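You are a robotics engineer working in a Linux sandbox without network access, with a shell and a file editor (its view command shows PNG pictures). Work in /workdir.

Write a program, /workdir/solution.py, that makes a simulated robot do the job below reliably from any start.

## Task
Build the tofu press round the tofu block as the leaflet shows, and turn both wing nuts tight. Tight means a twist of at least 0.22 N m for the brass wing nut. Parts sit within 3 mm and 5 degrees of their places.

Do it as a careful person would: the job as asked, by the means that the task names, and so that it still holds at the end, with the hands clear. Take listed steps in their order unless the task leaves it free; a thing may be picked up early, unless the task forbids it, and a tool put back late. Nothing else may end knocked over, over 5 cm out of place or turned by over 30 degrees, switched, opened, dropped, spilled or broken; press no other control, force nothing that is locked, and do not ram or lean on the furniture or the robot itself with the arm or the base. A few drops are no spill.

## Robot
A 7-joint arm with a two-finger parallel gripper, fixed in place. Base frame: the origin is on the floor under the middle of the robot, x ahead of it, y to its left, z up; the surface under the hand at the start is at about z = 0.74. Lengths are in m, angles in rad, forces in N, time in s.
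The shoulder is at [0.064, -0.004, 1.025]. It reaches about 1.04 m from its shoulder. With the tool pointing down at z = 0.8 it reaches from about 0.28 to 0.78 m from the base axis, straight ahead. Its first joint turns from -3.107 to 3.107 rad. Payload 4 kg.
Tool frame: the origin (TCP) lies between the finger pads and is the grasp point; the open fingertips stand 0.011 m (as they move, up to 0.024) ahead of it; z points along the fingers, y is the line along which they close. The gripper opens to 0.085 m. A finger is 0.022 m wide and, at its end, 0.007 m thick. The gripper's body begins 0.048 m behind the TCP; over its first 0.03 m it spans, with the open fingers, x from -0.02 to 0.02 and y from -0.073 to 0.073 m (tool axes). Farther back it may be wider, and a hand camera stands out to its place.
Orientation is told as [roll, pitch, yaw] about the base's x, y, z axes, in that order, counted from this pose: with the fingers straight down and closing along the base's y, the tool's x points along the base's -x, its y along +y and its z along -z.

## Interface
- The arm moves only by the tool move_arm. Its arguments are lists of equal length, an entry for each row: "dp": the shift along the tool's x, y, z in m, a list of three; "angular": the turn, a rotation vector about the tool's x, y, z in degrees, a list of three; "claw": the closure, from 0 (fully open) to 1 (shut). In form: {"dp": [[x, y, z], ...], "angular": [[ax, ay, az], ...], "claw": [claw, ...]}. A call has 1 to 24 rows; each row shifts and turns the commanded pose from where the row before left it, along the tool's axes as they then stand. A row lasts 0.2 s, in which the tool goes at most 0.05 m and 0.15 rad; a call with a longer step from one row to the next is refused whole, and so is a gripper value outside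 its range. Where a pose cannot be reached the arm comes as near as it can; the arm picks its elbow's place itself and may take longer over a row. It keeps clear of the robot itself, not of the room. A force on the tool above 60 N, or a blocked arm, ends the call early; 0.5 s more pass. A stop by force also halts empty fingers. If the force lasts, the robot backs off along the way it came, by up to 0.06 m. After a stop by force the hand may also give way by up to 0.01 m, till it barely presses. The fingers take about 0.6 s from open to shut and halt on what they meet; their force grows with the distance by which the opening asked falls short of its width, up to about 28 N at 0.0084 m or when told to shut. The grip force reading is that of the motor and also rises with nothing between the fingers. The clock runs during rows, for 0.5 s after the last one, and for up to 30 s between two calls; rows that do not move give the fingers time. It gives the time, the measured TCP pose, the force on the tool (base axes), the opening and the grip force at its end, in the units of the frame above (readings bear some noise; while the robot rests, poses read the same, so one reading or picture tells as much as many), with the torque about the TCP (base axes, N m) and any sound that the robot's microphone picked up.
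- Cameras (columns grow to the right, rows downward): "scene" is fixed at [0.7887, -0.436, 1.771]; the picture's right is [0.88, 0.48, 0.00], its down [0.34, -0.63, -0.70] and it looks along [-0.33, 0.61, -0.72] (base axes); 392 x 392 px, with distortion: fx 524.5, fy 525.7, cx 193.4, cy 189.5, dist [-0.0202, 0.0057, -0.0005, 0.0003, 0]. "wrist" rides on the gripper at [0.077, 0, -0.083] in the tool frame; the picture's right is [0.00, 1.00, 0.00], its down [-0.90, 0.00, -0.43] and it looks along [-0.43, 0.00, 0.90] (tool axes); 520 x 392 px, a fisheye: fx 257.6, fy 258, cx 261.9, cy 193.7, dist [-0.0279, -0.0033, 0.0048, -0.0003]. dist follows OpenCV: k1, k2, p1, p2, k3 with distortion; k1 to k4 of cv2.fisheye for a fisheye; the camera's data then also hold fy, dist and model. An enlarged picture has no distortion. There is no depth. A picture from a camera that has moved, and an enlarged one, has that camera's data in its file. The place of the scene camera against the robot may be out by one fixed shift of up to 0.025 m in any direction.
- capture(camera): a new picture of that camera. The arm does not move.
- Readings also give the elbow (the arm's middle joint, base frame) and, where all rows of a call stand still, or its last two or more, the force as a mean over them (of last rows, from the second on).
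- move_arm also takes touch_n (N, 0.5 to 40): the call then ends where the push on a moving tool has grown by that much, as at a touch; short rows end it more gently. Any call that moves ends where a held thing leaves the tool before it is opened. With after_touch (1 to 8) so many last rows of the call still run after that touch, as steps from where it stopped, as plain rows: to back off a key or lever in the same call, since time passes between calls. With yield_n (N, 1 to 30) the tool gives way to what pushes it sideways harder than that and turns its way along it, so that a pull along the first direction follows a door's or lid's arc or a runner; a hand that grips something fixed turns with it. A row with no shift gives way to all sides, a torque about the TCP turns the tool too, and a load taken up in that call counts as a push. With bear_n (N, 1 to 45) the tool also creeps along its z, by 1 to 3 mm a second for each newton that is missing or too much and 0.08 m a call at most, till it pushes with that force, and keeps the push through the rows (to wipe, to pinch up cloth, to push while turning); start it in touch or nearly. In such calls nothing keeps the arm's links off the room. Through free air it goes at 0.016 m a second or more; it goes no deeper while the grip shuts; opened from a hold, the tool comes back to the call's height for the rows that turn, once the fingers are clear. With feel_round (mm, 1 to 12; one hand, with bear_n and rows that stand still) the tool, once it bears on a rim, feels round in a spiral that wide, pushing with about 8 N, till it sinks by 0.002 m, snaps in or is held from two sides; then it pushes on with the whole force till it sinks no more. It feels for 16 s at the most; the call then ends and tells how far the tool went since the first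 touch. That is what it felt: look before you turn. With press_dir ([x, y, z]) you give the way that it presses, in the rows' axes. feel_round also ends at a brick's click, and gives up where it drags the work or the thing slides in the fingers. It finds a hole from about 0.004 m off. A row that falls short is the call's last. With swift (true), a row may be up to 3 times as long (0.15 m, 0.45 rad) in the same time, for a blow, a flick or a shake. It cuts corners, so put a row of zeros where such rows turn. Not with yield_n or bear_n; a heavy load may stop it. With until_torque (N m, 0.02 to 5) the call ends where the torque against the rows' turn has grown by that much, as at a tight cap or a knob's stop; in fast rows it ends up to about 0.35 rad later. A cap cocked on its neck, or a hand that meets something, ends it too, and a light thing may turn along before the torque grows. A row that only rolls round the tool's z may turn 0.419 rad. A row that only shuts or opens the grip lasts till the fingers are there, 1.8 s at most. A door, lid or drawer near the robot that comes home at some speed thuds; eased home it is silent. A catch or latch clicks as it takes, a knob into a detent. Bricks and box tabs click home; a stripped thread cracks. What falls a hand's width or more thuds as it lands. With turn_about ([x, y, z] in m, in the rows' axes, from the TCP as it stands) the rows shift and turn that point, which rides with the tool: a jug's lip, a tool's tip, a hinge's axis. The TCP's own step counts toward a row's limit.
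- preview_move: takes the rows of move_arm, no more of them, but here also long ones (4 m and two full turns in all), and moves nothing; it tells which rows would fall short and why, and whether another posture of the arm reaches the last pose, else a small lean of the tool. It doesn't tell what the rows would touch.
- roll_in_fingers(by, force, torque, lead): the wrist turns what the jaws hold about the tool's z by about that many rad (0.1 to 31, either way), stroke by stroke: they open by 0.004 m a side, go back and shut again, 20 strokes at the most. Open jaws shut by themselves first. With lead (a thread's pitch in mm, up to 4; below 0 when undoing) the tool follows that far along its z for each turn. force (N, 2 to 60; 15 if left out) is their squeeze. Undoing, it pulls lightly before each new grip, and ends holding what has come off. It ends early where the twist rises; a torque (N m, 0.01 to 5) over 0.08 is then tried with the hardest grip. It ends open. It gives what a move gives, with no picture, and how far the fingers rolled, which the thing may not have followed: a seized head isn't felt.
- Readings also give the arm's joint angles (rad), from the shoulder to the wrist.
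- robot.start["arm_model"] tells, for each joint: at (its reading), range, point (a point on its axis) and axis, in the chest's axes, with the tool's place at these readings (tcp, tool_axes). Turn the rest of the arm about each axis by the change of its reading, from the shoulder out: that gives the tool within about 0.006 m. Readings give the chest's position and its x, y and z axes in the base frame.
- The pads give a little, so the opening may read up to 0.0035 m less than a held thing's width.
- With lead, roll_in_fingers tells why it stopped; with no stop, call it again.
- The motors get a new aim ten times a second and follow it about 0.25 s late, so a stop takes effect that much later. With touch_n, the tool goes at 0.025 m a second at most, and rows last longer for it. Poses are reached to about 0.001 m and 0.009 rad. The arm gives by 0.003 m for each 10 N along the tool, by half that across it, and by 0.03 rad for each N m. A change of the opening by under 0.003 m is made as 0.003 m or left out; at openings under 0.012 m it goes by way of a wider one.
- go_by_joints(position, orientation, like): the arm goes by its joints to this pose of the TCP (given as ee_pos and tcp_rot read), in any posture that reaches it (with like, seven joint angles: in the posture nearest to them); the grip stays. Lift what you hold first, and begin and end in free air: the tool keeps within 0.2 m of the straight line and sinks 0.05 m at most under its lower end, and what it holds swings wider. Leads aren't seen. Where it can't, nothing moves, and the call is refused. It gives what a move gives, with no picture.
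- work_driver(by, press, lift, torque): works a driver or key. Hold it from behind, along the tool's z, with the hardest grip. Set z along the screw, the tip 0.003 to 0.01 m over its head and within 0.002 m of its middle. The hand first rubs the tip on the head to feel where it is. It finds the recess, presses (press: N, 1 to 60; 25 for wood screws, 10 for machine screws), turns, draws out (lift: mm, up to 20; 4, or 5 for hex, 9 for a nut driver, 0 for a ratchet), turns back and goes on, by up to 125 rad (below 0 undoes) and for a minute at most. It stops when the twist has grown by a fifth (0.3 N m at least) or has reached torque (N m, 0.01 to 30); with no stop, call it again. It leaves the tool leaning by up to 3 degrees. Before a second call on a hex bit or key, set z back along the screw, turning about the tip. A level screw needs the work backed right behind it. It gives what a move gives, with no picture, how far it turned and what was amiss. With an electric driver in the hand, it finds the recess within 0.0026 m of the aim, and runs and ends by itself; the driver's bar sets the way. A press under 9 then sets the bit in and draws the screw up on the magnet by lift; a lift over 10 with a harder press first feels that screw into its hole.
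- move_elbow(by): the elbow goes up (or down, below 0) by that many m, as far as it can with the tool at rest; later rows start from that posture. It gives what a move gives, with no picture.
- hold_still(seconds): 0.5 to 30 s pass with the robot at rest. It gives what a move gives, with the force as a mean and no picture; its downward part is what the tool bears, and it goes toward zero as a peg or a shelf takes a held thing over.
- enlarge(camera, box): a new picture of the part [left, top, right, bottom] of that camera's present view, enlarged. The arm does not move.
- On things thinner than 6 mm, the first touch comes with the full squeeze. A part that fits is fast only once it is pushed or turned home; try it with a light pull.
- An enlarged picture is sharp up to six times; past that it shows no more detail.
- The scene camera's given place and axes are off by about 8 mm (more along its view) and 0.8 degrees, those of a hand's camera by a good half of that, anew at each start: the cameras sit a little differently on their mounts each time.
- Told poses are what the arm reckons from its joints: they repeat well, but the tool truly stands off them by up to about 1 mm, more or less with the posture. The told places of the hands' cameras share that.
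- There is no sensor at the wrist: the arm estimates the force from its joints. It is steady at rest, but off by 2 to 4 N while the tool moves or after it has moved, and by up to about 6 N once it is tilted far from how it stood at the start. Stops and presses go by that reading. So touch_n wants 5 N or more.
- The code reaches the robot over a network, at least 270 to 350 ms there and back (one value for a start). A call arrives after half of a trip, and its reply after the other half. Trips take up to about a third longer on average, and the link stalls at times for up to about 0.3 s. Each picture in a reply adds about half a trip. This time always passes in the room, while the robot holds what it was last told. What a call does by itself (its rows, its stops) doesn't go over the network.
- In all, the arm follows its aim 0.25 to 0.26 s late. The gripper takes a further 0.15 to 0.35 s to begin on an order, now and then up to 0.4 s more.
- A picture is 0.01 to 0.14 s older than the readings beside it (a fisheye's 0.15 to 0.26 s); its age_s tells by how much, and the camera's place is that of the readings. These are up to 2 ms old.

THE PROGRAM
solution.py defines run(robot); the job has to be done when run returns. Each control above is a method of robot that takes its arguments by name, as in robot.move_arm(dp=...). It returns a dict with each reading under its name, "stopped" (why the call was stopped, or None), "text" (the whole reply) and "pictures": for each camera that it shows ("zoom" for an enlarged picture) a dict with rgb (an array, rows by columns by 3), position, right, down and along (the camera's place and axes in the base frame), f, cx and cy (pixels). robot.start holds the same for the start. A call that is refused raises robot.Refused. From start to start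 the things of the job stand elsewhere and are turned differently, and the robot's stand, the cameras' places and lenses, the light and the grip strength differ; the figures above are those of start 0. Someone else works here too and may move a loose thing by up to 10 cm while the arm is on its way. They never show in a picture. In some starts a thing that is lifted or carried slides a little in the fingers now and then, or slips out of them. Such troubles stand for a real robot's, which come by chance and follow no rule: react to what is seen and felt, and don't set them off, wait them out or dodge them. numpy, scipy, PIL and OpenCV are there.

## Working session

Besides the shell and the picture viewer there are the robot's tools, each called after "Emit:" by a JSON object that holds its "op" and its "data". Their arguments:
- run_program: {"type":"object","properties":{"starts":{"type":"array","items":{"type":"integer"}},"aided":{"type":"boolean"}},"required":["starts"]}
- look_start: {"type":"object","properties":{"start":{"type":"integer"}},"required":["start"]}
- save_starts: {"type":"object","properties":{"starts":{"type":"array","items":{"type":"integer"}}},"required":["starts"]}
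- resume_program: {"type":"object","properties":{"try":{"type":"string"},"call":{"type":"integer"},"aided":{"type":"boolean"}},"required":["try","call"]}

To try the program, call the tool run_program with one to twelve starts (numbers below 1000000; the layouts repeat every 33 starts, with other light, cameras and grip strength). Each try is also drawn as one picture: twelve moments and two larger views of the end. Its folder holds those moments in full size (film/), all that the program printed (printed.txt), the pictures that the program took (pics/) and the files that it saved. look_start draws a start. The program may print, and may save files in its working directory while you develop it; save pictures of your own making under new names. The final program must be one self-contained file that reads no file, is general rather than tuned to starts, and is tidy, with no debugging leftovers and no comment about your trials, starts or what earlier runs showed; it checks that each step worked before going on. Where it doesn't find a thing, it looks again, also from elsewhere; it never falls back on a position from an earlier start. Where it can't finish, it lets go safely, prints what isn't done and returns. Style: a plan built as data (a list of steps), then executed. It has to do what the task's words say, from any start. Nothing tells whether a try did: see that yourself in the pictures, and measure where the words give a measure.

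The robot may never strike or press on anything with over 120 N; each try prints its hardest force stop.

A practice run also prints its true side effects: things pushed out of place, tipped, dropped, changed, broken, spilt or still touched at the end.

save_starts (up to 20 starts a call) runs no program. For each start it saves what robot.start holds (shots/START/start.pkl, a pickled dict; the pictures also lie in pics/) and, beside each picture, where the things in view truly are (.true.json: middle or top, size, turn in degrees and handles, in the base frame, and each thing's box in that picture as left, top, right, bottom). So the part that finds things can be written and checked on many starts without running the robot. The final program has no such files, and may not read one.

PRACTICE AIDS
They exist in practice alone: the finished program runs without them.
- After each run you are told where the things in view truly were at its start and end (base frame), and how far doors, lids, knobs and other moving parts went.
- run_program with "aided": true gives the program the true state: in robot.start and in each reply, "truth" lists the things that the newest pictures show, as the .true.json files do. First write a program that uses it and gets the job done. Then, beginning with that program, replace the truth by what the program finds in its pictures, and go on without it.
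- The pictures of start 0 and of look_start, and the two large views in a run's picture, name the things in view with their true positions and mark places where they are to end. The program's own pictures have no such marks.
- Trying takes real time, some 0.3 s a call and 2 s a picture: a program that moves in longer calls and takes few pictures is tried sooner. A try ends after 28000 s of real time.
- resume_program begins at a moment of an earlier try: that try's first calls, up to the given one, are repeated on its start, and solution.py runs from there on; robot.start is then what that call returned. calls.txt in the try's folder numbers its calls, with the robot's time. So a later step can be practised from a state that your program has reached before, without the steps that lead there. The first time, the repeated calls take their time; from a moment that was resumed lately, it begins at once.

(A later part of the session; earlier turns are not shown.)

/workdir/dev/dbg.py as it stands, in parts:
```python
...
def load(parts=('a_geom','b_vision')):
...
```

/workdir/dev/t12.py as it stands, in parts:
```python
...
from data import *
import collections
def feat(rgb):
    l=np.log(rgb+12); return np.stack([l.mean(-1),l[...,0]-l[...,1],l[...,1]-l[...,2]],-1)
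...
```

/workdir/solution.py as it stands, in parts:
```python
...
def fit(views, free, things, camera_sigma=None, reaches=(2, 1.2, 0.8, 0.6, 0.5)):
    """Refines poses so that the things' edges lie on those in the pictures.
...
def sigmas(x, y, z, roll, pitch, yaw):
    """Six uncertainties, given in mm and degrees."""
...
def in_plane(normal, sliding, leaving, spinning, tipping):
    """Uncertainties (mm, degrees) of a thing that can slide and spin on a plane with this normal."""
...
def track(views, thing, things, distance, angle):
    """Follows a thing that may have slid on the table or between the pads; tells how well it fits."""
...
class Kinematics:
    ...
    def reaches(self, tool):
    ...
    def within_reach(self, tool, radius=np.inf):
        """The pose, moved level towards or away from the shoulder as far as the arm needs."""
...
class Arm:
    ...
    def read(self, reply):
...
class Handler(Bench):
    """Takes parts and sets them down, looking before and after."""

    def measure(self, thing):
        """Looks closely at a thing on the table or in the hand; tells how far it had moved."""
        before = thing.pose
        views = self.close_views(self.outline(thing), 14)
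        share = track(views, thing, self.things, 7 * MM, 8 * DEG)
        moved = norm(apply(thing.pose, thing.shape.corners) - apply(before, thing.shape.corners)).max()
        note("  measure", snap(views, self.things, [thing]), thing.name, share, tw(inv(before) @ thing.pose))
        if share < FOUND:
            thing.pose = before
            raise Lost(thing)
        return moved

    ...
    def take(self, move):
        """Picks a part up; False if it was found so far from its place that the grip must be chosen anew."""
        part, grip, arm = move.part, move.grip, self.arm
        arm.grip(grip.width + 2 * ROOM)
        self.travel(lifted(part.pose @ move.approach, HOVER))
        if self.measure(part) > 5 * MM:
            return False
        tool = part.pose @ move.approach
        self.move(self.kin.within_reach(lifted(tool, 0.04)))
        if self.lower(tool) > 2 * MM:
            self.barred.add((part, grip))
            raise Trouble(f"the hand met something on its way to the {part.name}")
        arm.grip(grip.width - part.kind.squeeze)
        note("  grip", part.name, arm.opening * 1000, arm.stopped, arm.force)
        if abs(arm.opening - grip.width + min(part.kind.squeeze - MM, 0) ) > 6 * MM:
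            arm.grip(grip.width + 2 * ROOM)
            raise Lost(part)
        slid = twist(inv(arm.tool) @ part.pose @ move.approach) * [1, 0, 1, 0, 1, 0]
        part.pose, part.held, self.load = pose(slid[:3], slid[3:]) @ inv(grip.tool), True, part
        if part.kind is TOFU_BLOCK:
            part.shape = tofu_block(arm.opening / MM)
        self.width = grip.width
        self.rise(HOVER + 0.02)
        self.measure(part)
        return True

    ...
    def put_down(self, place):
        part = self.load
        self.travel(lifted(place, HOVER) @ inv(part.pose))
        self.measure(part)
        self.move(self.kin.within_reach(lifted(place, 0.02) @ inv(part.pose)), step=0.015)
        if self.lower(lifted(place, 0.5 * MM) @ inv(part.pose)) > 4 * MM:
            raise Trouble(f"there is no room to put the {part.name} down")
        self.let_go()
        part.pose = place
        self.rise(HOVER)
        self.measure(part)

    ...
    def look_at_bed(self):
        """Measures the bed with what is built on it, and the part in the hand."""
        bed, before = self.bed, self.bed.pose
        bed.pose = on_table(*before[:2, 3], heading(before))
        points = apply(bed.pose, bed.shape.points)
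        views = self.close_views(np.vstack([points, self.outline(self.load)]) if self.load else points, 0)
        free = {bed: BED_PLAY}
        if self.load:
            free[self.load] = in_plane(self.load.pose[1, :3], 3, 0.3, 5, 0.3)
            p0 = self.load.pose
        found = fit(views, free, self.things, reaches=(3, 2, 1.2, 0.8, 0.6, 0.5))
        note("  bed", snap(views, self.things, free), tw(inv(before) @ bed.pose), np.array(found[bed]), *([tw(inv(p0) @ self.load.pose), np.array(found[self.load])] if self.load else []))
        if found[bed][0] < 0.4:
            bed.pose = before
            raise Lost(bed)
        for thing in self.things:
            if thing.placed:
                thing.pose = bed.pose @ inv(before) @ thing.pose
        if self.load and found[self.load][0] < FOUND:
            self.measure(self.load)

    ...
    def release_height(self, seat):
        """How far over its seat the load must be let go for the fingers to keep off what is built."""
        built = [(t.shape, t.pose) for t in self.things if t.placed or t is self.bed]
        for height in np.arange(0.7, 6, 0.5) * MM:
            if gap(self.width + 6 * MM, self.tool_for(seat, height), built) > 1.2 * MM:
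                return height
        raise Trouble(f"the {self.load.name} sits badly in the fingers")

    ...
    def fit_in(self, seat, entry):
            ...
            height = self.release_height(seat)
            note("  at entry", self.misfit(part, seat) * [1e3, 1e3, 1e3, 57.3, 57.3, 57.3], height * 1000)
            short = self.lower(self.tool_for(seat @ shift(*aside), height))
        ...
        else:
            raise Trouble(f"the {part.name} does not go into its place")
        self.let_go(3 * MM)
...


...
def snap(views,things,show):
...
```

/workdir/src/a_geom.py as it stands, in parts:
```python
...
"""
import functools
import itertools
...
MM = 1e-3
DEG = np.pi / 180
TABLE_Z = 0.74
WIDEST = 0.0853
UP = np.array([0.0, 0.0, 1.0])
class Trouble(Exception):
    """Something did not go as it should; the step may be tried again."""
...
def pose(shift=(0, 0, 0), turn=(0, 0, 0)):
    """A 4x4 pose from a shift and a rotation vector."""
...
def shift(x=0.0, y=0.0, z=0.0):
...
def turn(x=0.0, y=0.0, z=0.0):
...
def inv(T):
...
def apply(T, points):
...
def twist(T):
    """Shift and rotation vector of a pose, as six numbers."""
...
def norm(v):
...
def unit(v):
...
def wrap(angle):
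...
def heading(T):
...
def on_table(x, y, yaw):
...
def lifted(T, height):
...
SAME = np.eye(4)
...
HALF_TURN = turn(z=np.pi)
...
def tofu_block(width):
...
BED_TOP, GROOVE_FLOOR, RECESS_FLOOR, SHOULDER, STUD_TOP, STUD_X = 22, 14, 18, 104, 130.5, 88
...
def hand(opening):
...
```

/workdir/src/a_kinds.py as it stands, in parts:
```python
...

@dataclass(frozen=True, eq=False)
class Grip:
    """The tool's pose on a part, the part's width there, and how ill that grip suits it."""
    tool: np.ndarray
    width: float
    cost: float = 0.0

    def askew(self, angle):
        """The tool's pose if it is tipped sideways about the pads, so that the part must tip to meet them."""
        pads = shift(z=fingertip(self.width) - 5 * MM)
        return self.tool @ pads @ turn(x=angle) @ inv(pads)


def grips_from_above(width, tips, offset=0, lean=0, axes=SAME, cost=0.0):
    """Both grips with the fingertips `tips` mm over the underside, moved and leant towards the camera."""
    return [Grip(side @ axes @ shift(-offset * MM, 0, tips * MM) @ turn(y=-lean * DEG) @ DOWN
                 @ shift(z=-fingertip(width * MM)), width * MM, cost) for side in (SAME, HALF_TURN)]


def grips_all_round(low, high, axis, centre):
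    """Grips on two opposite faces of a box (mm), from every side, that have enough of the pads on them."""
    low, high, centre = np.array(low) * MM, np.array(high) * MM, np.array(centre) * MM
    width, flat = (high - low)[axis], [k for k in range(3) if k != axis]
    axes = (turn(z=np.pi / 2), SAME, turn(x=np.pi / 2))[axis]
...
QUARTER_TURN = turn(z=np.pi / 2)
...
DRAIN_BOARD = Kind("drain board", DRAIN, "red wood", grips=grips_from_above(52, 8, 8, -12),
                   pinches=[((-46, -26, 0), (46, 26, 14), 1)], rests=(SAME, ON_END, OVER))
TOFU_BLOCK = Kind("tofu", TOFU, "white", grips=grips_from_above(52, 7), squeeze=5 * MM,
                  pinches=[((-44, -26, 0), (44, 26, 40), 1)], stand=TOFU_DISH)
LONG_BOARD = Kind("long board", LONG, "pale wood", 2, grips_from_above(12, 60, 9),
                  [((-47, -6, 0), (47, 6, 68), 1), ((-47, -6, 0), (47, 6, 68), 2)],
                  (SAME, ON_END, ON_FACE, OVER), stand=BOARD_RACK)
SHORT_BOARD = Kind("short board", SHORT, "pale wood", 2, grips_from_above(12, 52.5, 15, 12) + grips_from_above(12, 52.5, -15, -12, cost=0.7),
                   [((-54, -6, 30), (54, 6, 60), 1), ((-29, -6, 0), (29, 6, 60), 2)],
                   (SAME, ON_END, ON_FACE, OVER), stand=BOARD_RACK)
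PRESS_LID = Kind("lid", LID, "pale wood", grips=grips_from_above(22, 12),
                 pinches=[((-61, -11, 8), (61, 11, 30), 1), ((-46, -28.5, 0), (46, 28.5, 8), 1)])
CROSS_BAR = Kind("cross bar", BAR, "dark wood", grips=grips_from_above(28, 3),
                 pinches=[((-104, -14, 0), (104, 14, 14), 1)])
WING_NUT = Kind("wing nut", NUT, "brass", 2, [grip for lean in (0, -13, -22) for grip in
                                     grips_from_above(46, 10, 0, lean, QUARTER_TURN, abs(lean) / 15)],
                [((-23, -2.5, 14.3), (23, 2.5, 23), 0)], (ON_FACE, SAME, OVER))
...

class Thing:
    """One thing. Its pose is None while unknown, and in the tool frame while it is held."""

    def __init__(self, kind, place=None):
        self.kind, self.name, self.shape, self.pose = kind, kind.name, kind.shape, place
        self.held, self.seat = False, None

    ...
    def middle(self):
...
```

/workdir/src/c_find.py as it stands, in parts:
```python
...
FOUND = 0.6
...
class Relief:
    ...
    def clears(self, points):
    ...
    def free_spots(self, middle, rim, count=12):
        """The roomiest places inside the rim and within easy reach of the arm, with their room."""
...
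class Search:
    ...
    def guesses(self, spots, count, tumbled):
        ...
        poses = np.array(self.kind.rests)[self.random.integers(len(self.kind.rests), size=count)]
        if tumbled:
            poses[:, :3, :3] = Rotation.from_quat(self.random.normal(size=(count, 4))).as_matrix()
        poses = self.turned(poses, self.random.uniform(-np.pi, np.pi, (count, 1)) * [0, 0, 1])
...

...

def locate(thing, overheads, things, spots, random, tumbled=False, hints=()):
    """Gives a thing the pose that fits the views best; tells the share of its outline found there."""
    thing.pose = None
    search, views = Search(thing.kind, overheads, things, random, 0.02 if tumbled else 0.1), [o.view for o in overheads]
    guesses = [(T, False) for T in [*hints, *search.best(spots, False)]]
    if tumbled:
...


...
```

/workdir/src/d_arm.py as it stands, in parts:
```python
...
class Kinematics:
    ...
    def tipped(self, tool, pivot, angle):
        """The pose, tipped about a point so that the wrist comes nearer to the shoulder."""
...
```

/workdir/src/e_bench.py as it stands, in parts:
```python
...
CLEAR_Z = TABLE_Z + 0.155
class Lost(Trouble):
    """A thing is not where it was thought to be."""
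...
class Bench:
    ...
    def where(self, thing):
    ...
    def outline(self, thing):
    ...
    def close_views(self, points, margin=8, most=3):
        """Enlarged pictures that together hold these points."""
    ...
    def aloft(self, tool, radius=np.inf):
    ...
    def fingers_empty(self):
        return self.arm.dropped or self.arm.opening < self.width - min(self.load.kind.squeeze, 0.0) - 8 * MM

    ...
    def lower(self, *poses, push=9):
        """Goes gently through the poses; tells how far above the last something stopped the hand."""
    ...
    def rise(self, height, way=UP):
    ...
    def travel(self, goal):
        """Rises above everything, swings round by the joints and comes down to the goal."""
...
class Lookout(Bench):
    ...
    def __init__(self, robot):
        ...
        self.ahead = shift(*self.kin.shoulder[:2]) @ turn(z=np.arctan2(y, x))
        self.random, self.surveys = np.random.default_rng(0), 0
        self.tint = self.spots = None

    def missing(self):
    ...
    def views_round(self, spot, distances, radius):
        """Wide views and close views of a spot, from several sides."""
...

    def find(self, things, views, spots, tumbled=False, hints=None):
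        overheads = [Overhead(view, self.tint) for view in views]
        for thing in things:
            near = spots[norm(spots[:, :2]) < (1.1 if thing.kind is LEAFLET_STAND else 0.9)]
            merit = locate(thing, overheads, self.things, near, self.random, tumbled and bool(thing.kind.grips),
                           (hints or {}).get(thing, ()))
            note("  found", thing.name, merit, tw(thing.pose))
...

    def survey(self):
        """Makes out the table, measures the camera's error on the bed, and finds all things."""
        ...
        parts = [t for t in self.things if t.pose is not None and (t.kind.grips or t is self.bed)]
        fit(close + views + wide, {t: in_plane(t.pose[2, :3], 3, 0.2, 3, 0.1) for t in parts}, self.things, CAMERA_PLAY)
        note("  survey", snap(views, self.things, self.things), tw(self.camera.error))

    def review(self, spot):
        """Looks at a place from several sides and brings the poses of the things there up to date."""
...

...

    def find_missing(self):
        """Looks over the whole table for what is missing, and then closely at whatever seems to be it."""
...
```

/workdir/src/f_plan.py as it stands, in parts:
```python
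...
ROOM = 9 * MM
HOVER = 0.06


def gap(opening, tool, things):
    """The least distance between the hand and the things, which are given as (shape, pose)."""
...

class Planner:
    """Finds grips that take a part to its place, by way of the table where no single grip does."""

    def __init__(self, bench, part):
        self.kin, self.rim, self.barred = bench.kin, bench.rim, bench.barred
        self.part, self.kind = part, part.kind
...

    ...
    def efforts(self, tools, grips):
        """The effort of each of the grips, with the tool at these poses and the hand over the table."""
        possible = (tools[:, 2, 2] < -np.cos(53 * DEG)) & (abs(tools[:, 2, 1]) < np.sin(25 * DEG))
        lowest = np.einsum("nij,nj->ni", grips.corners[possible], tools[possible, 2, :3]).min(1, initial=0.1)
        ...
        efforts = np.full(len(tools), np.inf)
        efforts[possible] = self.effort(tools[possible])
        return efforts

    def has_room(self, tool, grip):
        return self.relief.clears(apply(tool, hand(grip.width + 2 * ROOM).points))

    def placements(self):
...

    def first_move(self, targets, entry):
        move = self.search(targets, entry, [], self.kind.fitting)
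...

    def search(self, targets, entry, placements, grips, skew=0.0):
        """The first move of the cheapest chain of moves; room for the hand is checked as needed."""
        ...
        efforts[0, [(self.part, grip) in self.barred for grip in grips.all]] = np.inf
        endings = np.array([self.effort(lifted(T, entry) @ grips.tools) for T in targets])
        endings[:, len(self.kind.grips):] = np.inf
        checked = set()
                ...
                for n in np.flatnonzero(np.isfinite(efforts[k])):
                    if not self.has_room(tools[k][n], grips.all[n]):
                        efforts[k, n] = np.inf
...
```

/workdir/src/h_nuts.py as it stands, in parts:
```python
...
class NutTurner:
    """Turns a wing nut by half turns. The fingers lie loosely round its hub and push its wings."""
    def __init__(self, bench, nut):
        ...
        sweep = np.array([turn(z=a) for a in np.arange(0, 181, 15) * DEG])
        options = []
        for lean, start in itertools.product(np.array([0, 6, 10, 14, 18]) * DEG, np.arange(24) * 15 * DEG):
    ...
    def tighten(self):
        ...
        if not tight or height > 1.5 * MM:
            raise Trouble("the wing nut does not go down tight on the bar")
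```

```bash
cd /workdir && python3 - <<'E'
s=open('src/e_bench.py').read()
s=s.replace("self.arm.opening < self.width - min(self.load.kind.squeeze, 0.0) - 8 * MM","self.arm.opening < self.width - 8 * MM")
i=s.index('    def review(self'); j=s.index('    def find_missing')
s=s[:i]+'''    def carry_along(self, before):
        """Moves what is built on the bed by as much as the bed's pose has changed."""
        if abs(wrap(heading(self.bed.pose) - heading(before))) > np.pi / 2:
            self.bed.pose = self.bed.pose @ HALF_TURN
        for thing in self.things:
            if thing.seat:
                thing.pose = self.bed.pose @ inv(before) @ thing.pose

    def sits_in(self, part, seat):
        """Whether a part is in a seat, as nearly as the job needs."""
        return any((abs(misfit(part.shape, self.where(part), self.bed.pose @ place)) < seat.slack).all()
                   for place in seat.places)

    def confirm(self, thing, views):
        """Whether a thing still is about where it was, as far as it can be seen."""
        before = thing.pose
        play = sigmas(2, 2, 1, 1, 1, 2) if thing.seat else in_plane(thing.pose[2, :3], 2, 0.3, 2, 0.1)
        share, length = fit(views, {thing: play}, self.things, reaches=(3, 2, 1.2, 0.8, 0.6))[thing]
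        hidden = length < len(views) * 0.3 * norm(thing.shape.size)
        note("  confirm", thing.name, share, length, hidden, tw(inv(before) @ thing.pose))
        if hidden:
            thing.pose = before
        if thing is self.bed:
            self.carry_along(before)
        return hidden or share > (FOUND if thing.kind.grips else 0.4) and (not thing.seat or self.sits_in(thing, thing.seat))

    def review(self, spot):
        """Looks at a place from several sides and brings the poses of the things there up to date."""
        wide, close = self.views_round(np.r_[spot[:2], TABLE_Z + 0.04], (0.33, 0.3, 0.33, 0.3), 0.1)
        views, near = wide + close, self.spots[norm(self.spots[:, :2] - spot[:2]) < 0.26]
        self.find(self.missing(), views, near, True)
        doubted = {}
        for thing in self.things:
            if thing.pose is None or norm(thing.middle[:2] - spot[:2]) > 0.22 or self.confirm(thing, views):
                continue
            if thing is self.bed:
                before = thing.pose
                self.find([thing], views, near, hints={thing: before})
                thing.pose = before if thing.pose is None else thing.pose
                self.carry_along(before)
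            else:
                doubted[thing] = thing.pose
        for thing in doubted:
            thing.pose = None
        if doubted:
            self.find(self.missing(), views, near, True, doubted)
        for thing, before in doubted.items():
            if thing.pose is None and (thing.seat or not thing.kind.grips):
                thing.pose = before
            if thing.seat and not self.sits_in(thing, thing.seat):
                thing.seat = None
        note("  review", snap(wide[:1] + close, self.things, self.things))

'''+s[j:]
s=s.replace('''            merit = locate(thing, overheads, self.things, near, self.random, tumbled and bool(thing.kind.grips),
                           (hints or {}).get(thing, ()))''','''            merit = locate(thing, overheads, self.things, near, self.random, tumbled,
                           [hints[thing]] if thing in hints else [])''')
s=s.replace("tumbled=False, hints=None):\n        overheads","tumbled=False, hints=()):\n        if not things:\n            return\n        overheads")
s=s.replace('''self.random,
                           bool(thing.kind.grips))''','''self.random, True)''')
s=s.replace('''        self.tint = self.spots = None
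''','''        self.tint = self.spots = self.rim = None
''')
s=s.replace('''        note("  survey"''','''        self.rim = ConvexHull(np.vstack([apply(t.pose, t.shape.corners)[:, :2] for t in parts + [self.bed]])).equations
        note("  survey"''')
s=s.replace("for t in parts + [self.bed]","for t in parts")
open('src/e_bench.py','w').write(s)

s=open('src/c_find.py').read()
s=s.replace('''    if tumbled:
        guesses +=''','''    if tumbled and thing.kind.grips:
        guesses +=''')
s=s.replace("guesses = [(T, False) for T in [*hints, *search.best(spots, False)]]","guesses = [(T, bool(thing.kind.grips)) for T in hints] + [(T, False) for T in search.best(spots, False)]")
open('src/c_find.py','w').write(s)

s=open('src/a_kinds.py').read()
s=s.replace("self.held, self.seat = False, None","self.held, self.seat, self.tight = False, None, False")
s=s.replace('''class Thing:''','''@dataclass(frozen=True, eq=False)
class Seat:
    """A part's place in the bed's frame; it starts to go in `entry` above that."""
    name: str
    kind: Kind
    place: np.ndarray
    entry: float

    @property
    def places(self):
        return [self.place @ turn(z=angle * DEG) for angle in range(0, 360, 30 if self.kind is WING_NUT else 180)]

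    @property
    def slack(self):
        return sigmas(2, 2, 7, 8, 8, 180) if self.kind is WING_NUT else sigmas(2.2, 2.2, 2.2, 3.5, 3.5, 3.5)


def misfit(shape, actual, wanted):
    """How far the middle of a shape is from where it should be, and how far it is turned."""
    return twist(inv(wanted @ pose(shape.middle)) @ actual @ pose(shape.middle))


class Thing:''')
open('src/a_kinds.py','w').write(s)

s=open('src/f_plan.py').read()
s=s.replace('''HOVER = 0.06
''','''HOVER = 0.06
MOST_TIP = 3 * DEG
''')
s=s.replace('''class Planner:''','''def way_out(tool):
    """The direction nearest to straight up in which the fingers slide along what they hold."""
    return unit(UP - tool[2, 1] * tool[:3, 1])


class Planner:''')
s=s.replace("(abs(tools[:, 2, 1]) < np.sin(25 * DEG))","(abs(tools[:, 2, 1]) < np.sin(40 * DEG))")
s=s.replace('''        efforts[possible] = self.effort(tools[possible])
''','''        efforts[possible] = self.effort(tools[possible]) + 4 * tools[possible, 2, 1] ** 2
''')
s=s.replace('''        return self.relief.clears(apply(tool, hand(grip.width + 2 * ROOM).points))
''','''        points = apply(tool, hand(grip.width + 2 * ROOM).points)
        return self.relief.clears(points) and self.relief.clears(points + 0.03 * way_out(tool))
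''')
s=s.replace('''        endings = np.array([self.effort(lifted(T, entry) @ grips.tools) for T in targets])
''','''        entries = [lifted(T, entry) for T in targets]
        endings = np.array([np.minimum(self.effort(T @ grips.tools),
                                       self.effort(self.kin.tipped(T, T[:3, 3], MOST_TIP) @ grips.tools) + 12)
                            for T in entries])
''')
s=s.replace('''    def first_move(self''','''    def parking(self, tool):
        """A pose of the tool, turned about the upright, that sets the held part down in a free place."""
        options, grip = [], Grip(tool, self.width)
        for (spot, room), yaw in itertools.product(self.relief.free_spots(self.kin.shoulder[:2], self.rim),
                                                   np.arange(12) * 30 * DEG):
            turned = turn(z=yaw) @ tool
            points = apply(turned @ self.part.pose, self.part.shape.points)
            lowest = min(points[:, 2].min(), apply(turned, hand(self.width).corners)[:, 2].min())
            offset = np.r_[spot - points[:, :2].mean(0), TABLE_Z + MM - lowest]
            if self.relief.clears(points + offset) and self.has_room(shift(*offset) @ turned, grip):
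                options.append((self.effort(shift(*offset) @ turned) + 0.2 / room, shift(*offset) @ turned))
        effort, best = min(options, key=lambda option: option[0], default=(np.inf, None))
        if effort == np.inf:
            raise Trouble(f"there is no room to put the {self.part.name} down")
        return best

    def first_move(self''')
s=s.replace("self.kin, self.rim, self.barred = bench.kin, bench.rim, bench.barred","self.kin, self.rim, self.barred, self.width = bench.kin, bench.rim, bench.barred, bench.width")
s=s.replace("def has_room(self, tool, grip):","def has_room(self, tool, width):").replace("hand(grip.width + 2 * ROOM).points","hand(width + 2 * ROOM).points")
s=s.replace("options, grip = [], Grip(tool, self.width)","options = []").replace("@ turned, grip)","@ turned, self.width)").replace("self.has_room(tools[k][n], grips.all[n])","self.has_room(tools[k][n], grips.all[n].width)")
open('src/f_plan.py','w').write(s)
E
cat > src/g_hands.py <<'E'


# ---------------------------------------------------------------- taking, putting down and fitting

class Builder(Lookout):
    """Takes parts and sets them down, looking before and after."""

    def __init__(self, robot):
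        super().__init__(robot)
        self.barred, self.stray, self.inspected = set(), None, False

    def measure(self, thing):
        """Looks closely at a thing on the table or in the hand; tells how far it had moved."""
        before = thing.pose
        views = self.close_views(self.outline(thing), 14)
        share = track(views, thing, self.things, 7 * MM, 8 * DEG)
        moved = norm(apply(thing.pose, thing.shape.corners) - apply(before, thing.shape.corners)).max()
        note("  measure", snap(views, self.things, [thing]), thing.name, share, tw(inv(before) @ thing.pose))
        if share < FOUND:
            thing.pose = before
            raise Lost(thing)
        return moved

    def take(self, move):
        """Picks a part up; False if it was found so far from its place that the grip must be chosen anew."""
        part, grip, arm = move.part, move.grip, self.arm
        way = way_out(part.pose @ grip.tool)
        arm.grip(grip.width + 2 * ROOM)
        self.travel(shift(*way * HOVER) @ part.pose @ move.approach)
        if self.measure(part) > 5 * MM:
            return False
        tool = part.pose @ move.approach
        self.move(self.kin.within_reach(shift(*way * 0.04) @ tool))
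        if self.lower(tool) > 2 * MM:
            self.barred.add((part, grip))
            raise Trouble(f"the hand met something on its way to the {part.name}")
        arm.grip(grip.width - part.kind.squeeze)
        note("  grip", part.name, arm.opening * 1000, arm.stopped, arm.force)
        if abs(arm.opening - grip.width + min(part.kind.squeeze - MM, 0)) > 6 * MM:
            arm.grip(grip.width + 2 * ROOM)
            raise Lost(part)
        slid = twist(inv(arm.tool) @ part.pose @ move.approach) * [1, 0, 1, 0, 1, 0]
        part.pose, part.held = pose(slid[:3], slid[3:]) @ inv(grip.tool), True
        self.load, self.width, self.barred = part, grip.width, set()
        if part.kind is TOFU_BLOCK:
            part.shape = tofu_block(arm.opening / MM)
        self.rise(HOVER + 0.02, way)
        self.measure(part)
        return True

    def let_go(self, room=ROOM):
        part = self.load
        part.pose, part.shape, part.held, self.load = self.where(part), part.kind.shape, False, None
        self.arm.grip(max(self.width, self.arm.opening) + 2 * room)

    def put_down(self, place):
        part = self.load
        self.travel(lifted(place, HOVER) @ inv(part.pose))
        self.measure(part)
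        self.move(self.kin.within_reach(lifted(place, 0.02) @ inv(part.pose)), step=0.015)
        if self.lower(lifted(place, 0.5 * MM) @ inv(part.pose)) > 4 * MM:
            raise Trouble(f"there is no room to put the {part.name} down")
        self.let_go()
        part.pose = place
        self.rise(HOVER)
        self.measure(part)

    def fetch(self, seat):
        """Gets a part into the hand, held so that it can go into the seat; tells which way round."""
        for _ in range(8):
            targets = [self.bed.pose @ place for place in seat.places]
            parts = [t for t in self.things if t.kind is seat.kind and t.pose is not None and not t.seat]
            moves = [Planner(self, part).first_move(targets, seat.entry + 5 * MM) for part in parts]
            if not any(moves):
                raise Trouble(f"no {seat.kind.name} can be gripped")
            move = min(filter(None, moves), key=lambda move: (move.part is not self.stray, move.cost))
            note(" move", seat.kind.name, move.final, move.cost, tw(move.part.pose), tw(move.to), tw(move.grip.tool))
            if self.take(move):
                if move.final:
                    return inv(self.bed.pose) @ move.to
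                self.put_down(move.to)
        raise Trouble(f"the {seat.kind.name} could not be got into a fitting grip")

    def look_at_bed(self):
        """Measures the bed with what is built on it, and the part in the hand."""
        bed, before = self.bed, self.bed.pose
        bed.pose = on_table(*before[:2, 3], heading(before))
        views = self.close_views(np.vstack([self.outline(t) for t in (bed, self.load) if t]), 0)
        free = {bed: sigmas(2, 2, 0.4, 0.03, 0.03, 1)}
        if self.load:
            free[self.load] = in_plane(self.load.pose[1, :3], 3, 0.3, 5, 0.3)
            p0 = self.load.pose
        found = fit(views, free, self.things, reaches=(3, 2, 1.2, 0.8, 0.6, 0.5))
        note("  bed", snap(views, self.things, free), tw(inv(before) @ bed.pose), np.array(found[bed]), *([tw(inv(p0) @ self.load.pose), np.array(found[self.load])] if self.load else []))
        if found[bed][0] < 0.4:
            bed.pose = before
            raise Lost(bed)
        self.carry_along(before)
        if self.load and found[self.load][0] < FOUND:
            self.measure(self.load)

    def tool_for(self, place, height):
        """The tool's pose with the load over a place on the bed, tipped a little if the arm needs that."""
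        over = self.bed.pose @ lifted(place, height)
        tools = [self.kin.tipped(over @ inv(self.load.pose), over[:3, 3], angle)
                 for angle in np.linspace(0, 1.3 * MOST_TIP, 20)]
        return tools[np.argmax(self.kin.reaches(np.array(tools)))]

    def line_up(self, place, height):
        """Holds the load that high over its place, looking and correcting till it is true."""
        for _ in range(4):
            aimed = self.tool_for(place, height)
            self.move(self.kin.within_reach(aimed), step=0.01)
            expected = aimed @ self.load.pose, self.bed.pose
            self.look_at_bed()
            off = misfit(self.load.shape, inv(self.bed.pose) @ aimed @ self.load.pose, inv(expected[1]) @ expected[0])
            if norm(off[:3]) + norm(off[3:]) * norm(self.load.shape.size) / 2 < 1.3 * MM:
                break
        self.move(self.tool_for(place, height), step=0.003)

    def release_height(self, place):
        """How far over its place the load must be let go for the fingers to keep off what is built."""
        built = [(t.shape, t.pose) for t in self.things if t.seat or t is self.bed]
        for height in np.arange(0.7, 6, 0.5) * MM:
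            if gap(self.width + 6 * MM, self.tool_for(place, height), built) > 1.2 * MM:
                return height
        raise Trouble(f"the {self.load.name} sits badly in the fingers")

    def insert(self, place, entry):
        """Lowers the load into its place; where it catches, lifts it, looks and tries again."""
        part, top = self.load, entry + 5 * MM
        self.travel(self.tool_for(place, entry + 0.04))
        self.measure(part)
        self.look_at_bed()
        for aside in np.array([(0, 0), (0, 0), (0, 1), (0, -1), (1, 0), (-1, 0)]) * MM:
            self.line_up(place @ shift(*aside), top)
            height = self.release_height(place)
            note("  at entry", misfit(part.shape, self.where(part), self.bed.pose @ place) * [1e3, 1e3, 1e3, 57.3, 57.3, 57.3], height * 1000)
            heights = np.linspace(top, height, int((top - height) / (3.9 * MM)) + 2)[1:]
            short = self.lower(*[self.tool_for(place @ shift(*aside), h) for h in heights])
            self.look_at_bed()
            off = misfit(part.shape, self.where(part), self.bed.pose @ place)
            note("  down", short * 1000, off * [1e3, 1e3, 1e3, 57.3, 57.3, 57.3], self.arm.force)
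            if off[2] < height + np.clip(entry / 2, 2 * MM, 4 * MM) and norm(off[3:]) < 3.5 * DEG:
                return
            self.rise(top - short)
        raise Trouble(f"the {part.name} does not go into its place")

    def install(self, seat):
        """Brings a part into the seat, unless one has fallen into it, and checks that it sits there."""
        part = next((t for t in self.things if t.kind is seat.kind and t.pose is not None and self.sits_in(t, seat)), None)
        if not part:
            place, part = self.fetch(seat), self.load
            self.insert(place, seat.entry)
            self.let_go(3 * MM)
            part.pose, part.seat = self.bed.pose @ place, seat
            self.rise(0.05)
            self.look_at_bed()
            views = self.close_views(self.outline(part))
            good = self.confirm(part, views)
            note("  placed", snap(views, self.things, [part]), good)
            if not good:
                part.seat = None
                raise Lost(part)
        part.seat, part.tight, self.inspected = seat, False, False

    def occupant(self, seat):
        return next((t for t in self.things if t.seat is seat), None)

    def free_hand(self):
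        """Sets down whatever may still be held; tells where the part has to be looked for."""
        part = self.load
        if not self.fingers_empty():
            self.rise(HOVER)
            tool = Planner(self, part).parking(self.arm.tool)
            self.travel(lifted(tool, 0.04))
            self.lower(tool, push=6)
        self.let_go()
        spot, part.pose, self.stray = part.middle, None, part
        return spot

    def recover(self, trouble):
        """Frees the hand, backs off and looks anew where things may have changed."""
        lost = trouble.thing if isinstance(trouble, Lost) else None
        spots = [lost.middle if lost and lost.pose is not None and not lost.held else self.arm.tool[:3, 3]]
        if self.load:
            spots.insert(0, self.free_hand())
        if self.lowest(self.arm.tool) < CLEAR_Z:
            self.rise(HOVER)
        if self.rim is not None:
            self.arm.grip(WIDEST)
            self.review(spots[0])
            if norm(spots[-1][:2] - spots[0][:2]) > 0.1:
                self.review(spots[-1])
            self.find_missing()
E
cat > src/i_job.py <<'E'


# ---------------------------------------------------------------- the plan

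class Survey:
    title = "finding all parts"

    def done(self, builder):
        return builder.rim is not None and not any(t.kind.grips for t in builder.missing())

    def do(self, builder):
        if builder.rim is None:
            builder.survey()
        builder.find_missing()
        for thing in builder.missing():
            if thing.kind.grips:
                raise Trouble(f"the {thing.name} cannot be found")


@dataclass(frozen=True)
class Fit:
    seat: Seat

    @property
    def title(self):
        return f"fitting the {self.seat.name}"

    def done(self, builder):
        return builder.occupant(self.seat) is not None

    def do(self, builder):
        builder.install(self.seat)


@dataclass(frozen=True)
class Tighten:
    seat: Seat

    @property
    def title(self):
        return f"tightening the {self.seat.name}"

    def done(self, builder):
        return getattr(builder.occupant(self.seat), "tight", False)

    def do(self, builder):
        NutTurner(builder, builder.occupant(self.seat)).tighten()


class Inspect:
    title = "checking the finished press"

    def done(self, builder):
        return builder.inspected

    def do(self, builder):
        builder.arm.grip(WIDEST)
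        builder.review(builder.bed.middle)
        builder.inspected = True


def seat(name, kind, x, y, z, entry, turned=SAME):
    return Seat(name, kind, shift(x * MM, y * MM, z * MM) @ turned, entry * MM)


FIRST_NUT = seat("first wing nut", WING_NUT, STUD_X, 0, 123.5, 7)
SECOND_NUT = seat("second wing nut", WING_NUT, -STUD_X, 0, 123.5, 7)
PLAN = [
    Survey(),
    Fit(seat("drain board", DRAIN_BOARD, 0, 0, RECESS_FLOOR, 4)),
    Fit(seat("tofu", TOFU_BLOCK, 0, 0, 32, 3)),
    Fit(seat("first long board", LONG_BOARD, 0, 36, GROOVE_FLOOR, 9)),
    Fit(seat("second long board", LONG_BOARD, 0, -36, GROOVE_FLOOR, 9)),
    Fit(seat("first short board", SHORT_BOARD, 54, 0, BED_TOP, 61, QUARTER_TURN)),
    Fit(seat("second short board", SHORT_BOARD, -54, 0, BED_TOP, 61, QUARTER_TURN)),
    Fit(seat("lid", PRESS_LID, 0, 0, 73, 9)),
    Fit(seat("cross bar", CROSS_BAR, 0, 0, SHOULDER, 27)),
    Fit(FIRST_NUT),
    Tighten(FIRST_NUT),
    Fit(SECOND_NUT),
    Tighten(SECOND_NUT),
    Inspect(),
]
ATTEMPTS = 8


def execute(plan, builder):
    """Does the first step that is not done, again and again, recovering from troubles on the way."""
    attempts, trouble = collections.Counter(), None
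    while pending := [step for step in plan if not step.done(builder)]:
        attempts[pending[0]] += 1
        if attempts[pending[0]] > ATTEMPTS:
            return
        try:
            if trouble:
                builder.recover(trouble)
                trouble = None
            else:
                note("STEP", pending[0].title, len(builder.robot.log))
                pending[0].do(builder)
        except (Trouble, builder.robot.Refused) as error:
            note("TROUBLE", str(error), len(builder.robot.log))
            print(f"While {pending[0].title}: {error}.")
            trouble = error


def withdraw(builder):
    """Leaves the hand empty and clear of everything."""
    for _ in range(3):
        try:
            if builder.load:
                builder.free_hand()
            builder.move(builder.aloft(lifted(builder.arm.tool, 0.05)), step=0.015)
            return
        except (Trouble, builder.robot.Refused) as error:
            print(f"While withdrawing: {error}.")


def run(robot):
    builder = Builder(robot)
    try:
        execute(PLAN, builder)
    finally:
        withdraw(builder)
    undone = [step.title for step in PLAN if not step.done(builder)]
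    print("Not done: " + "; ".join(undone) + "." if undone else "The press is built and both wing nuts are tight.")
E
python3 - <<'E'
s=open('/workdir/src/i_job.py').read()
s=s.replace("ATTEMPTS = 8","ATTEMPTS = 16")
open('/workdir/src/i_job.py','w').write(s)
s=open('/workdir/src/a_geom.py').read()
s=s.replace("import functools","import collections\nimport functools")
open('/workdir/src/a_geom.py','w').write(s)
s=open('/workdir/src/h_nuts.py').read()
s=s.replace('''            raise Trouble("the wing nut does not go down tight on the bar")
''','''            raise Trouble("the wing nut does not go down tight on the bar")
        self.nut.tight = True
''')
open('/workdir/src/h_nuts.py','w').write(s)
E
cat > dev/harness.py <<'E'

import pickle as _pk, time as _time, traceback as _tb
_run=run
def _clean(r):
    return {k:v for k,v in r.items() if k!='truth'}
class _Spy:
    def __init__(s,r): s._r=r; s.start=_clean(r.start); s.Refused=r.Refused; s.log=[('start',{},r.start)]; s.truth=r.start.get('truth')
    def __getattr__(s,n):
        f=getattr(s._r,n)
        def g(**k):
            try: r=f(**k)
            except s.Refused as e: s.log.append((n,k,str(e))); note('REFUSED',n,str(e)[:200]); raise
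            s.log.append((n,k,r))
            if r.get('truth'): s.truth=r['truth']
            return _clean(r)
        return g
_F=open('note.txt','w')
def note(*a):
    print(*[np.round(x,2).tolist() if isinstance(x,(np.ndarray,float,np.floating)) else x for x in a],file=_F,flush=True)
def tw(T): return twist(T)*[1e3,1e3,1e3,1/DEG,1/DEG,1/DEG]
def run(robot):
    spy=_Spy(robot)
    try: globals().get('main',_run)(spy)
    except Exception: note(_tb.format_exc()); print(_tb.format_exc()[-600:])
    finally: _pk.dump(spy.log,open('log.pkl','wb'))
E
dev/build.sh && python3 -m pyflakes solution.py 2>/dev/null | head; df -h /workdir | tail -1; du -sh runs
```

```text
/dev/vda        252G  2.6G   79G   4% /
1.1G	runs
```

Emit:
{"op": "run_program", "data": {"starts": [35], "aided": true}}

```text
start 35: the program ran to its end; ended at 1129 s after 496 calls; force stops 0; side effects: none; picture: runs/029_start35/film.png
truly, at the start (base frame, m): steel press bed middle [0.417, 0.099, 0.805], turned 116.0 degrees; slatted drain board middle [0.601, 0.104, 0.747], turned -107.0 degrees; firm tofu block middle [0.411, -0.133, 0.765], turned -120.0 degrees; long side board middle [0.57, 0.385, 0.78], turned -124.0 degrees; long side board middle [0.612, 0.357, 0.78], turned -124.0 degrees; short end board middle [0.487, 0.441, 0.776], turned -124.0 degrees; short end board middle [0.529, 0.413, 0.776], turned -124.0 degrees; press lid middle [0.357, -0.296, 0.755], turned -29.0 degrees; dark cross bar middle [0.591, -0.147, 0.747], turned 80.0 degrees; brass wing nut middle [0.348, 0.27, 0.749], turned -104.0 degrees; brass wing nut middle [0.301, 0.436, 0.749], turned 60.0 degrees
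truly, at the end (base frame, m): steel press bed middle [0.417, 0.099, 0.805], turned 116.0 degrees; slatted drain board middle [0.418, 0.099, 0.765], turned 116.0 degrees; firm tofu block middle [0.418, 0.099, 0.792], turned 116.0 degrees; long side board middle [0.577, 0.347, 0.764], turned -124.0 degrees; long side board middle [0.45, 0.115, 0.788], turned 116.0 degrees; short end board middle [0.487, 0.44, 0.776], turned -124.0 degrees; short end board middle [0.528, 0.412, 0.776], turned -124.0 degrees; press lid middle [0.357, -0.296, 0.755], turned -29.0 degrees; dark cross bar middle [0.591, -0.147, 0.747], turned 80.0 degrees; brass wing nut middle [0.348, 0.27, 0.749], turned -104.0 degrees; brass wing nut middle [0.301, 0.436, 0.749], turned 60.0 degrees
While fitting the drain board: the drain board slipped out of the fingers.
While fitting the first long board: the long board slipped out of the fingers.
While fitting the second long board: no long board can be gripped.
While fitting the drain board: no drain board can be gripped.
While fitting the drain board: no drain board can be gripped.
While fitting the second long board: no long board can be gripped.
While fitting the second long board: no long board can be gripped.
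While fitting the second long board: no long board can be gripped.
While fitting the second long board: no long board can be gripped.
While fitting the second long board: no long board can be gripped.
While fitting the second long board: no long board can be gripped.
While fitting the second long board: no long board can be gripped.
Not done: fitting the second long board; fitting the first short board; fitting the second short board; fitting the lid; fitting the cross bar; fitting the first wing nut; tightening the first wing nut; fitting the second wing nut; tightening the second wing nut; checking the finished press.
```

```bash
cd /workdir; ls; wc -l src/*.py; cat runs/029_start35/printed.txt | tail -30; wc runs/029_start35/note.txt; ls runs/029_start35
```

```text
__pycache__
dev
out
pics
runs
shots
solution.py
src
start0
  280 src/a_geom.py
  140 src/a_kinds.py
  240 src/b_vision.py
  295 src/c_find.py
  133 src/d_arm.py
  253 src/e_bench.py
  133 src/f_plan.py
  195 src/g_hands.py
   97 src/h_nuts.py
  126 src/i_job.py
 1892 total
While fitting the drain board: the drain board slipped out of the fingers.
While fitting the first long board: the long board slipped out of the fingers.
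While fitting the second long board: no long board can be gripped.
While fitting the drain board: no drain board can be gripped.
While fitting the drain board: no drain board can be gripped.
While fitting the second long board: no long board can be gripped.
While fitting the second long board: no long board can be gripped.
While fitting the second long board: no long board can be gripped.
While fitting the second long board: no long board can be gripped.
While fitting the second long board: no long board can be gripped.
While fitting the second long board: no long board can be gripped.
While fitting the second long board: no long board can be gripped.
Not done: fitting the second long board; fitting the first short board; fitting the second short board; fitting the lid; fitting the cross bar; fitting the first wing nut; tightening the first wing nut; fitting the second wing nut; tightening the second wing nut; checking the finished press.
  271  2881 18841 runs/029_start35/note.txt
calls.txt
film
film.png
log.pkl
note.txt
ov
pics
printed.txt
solution.py
```

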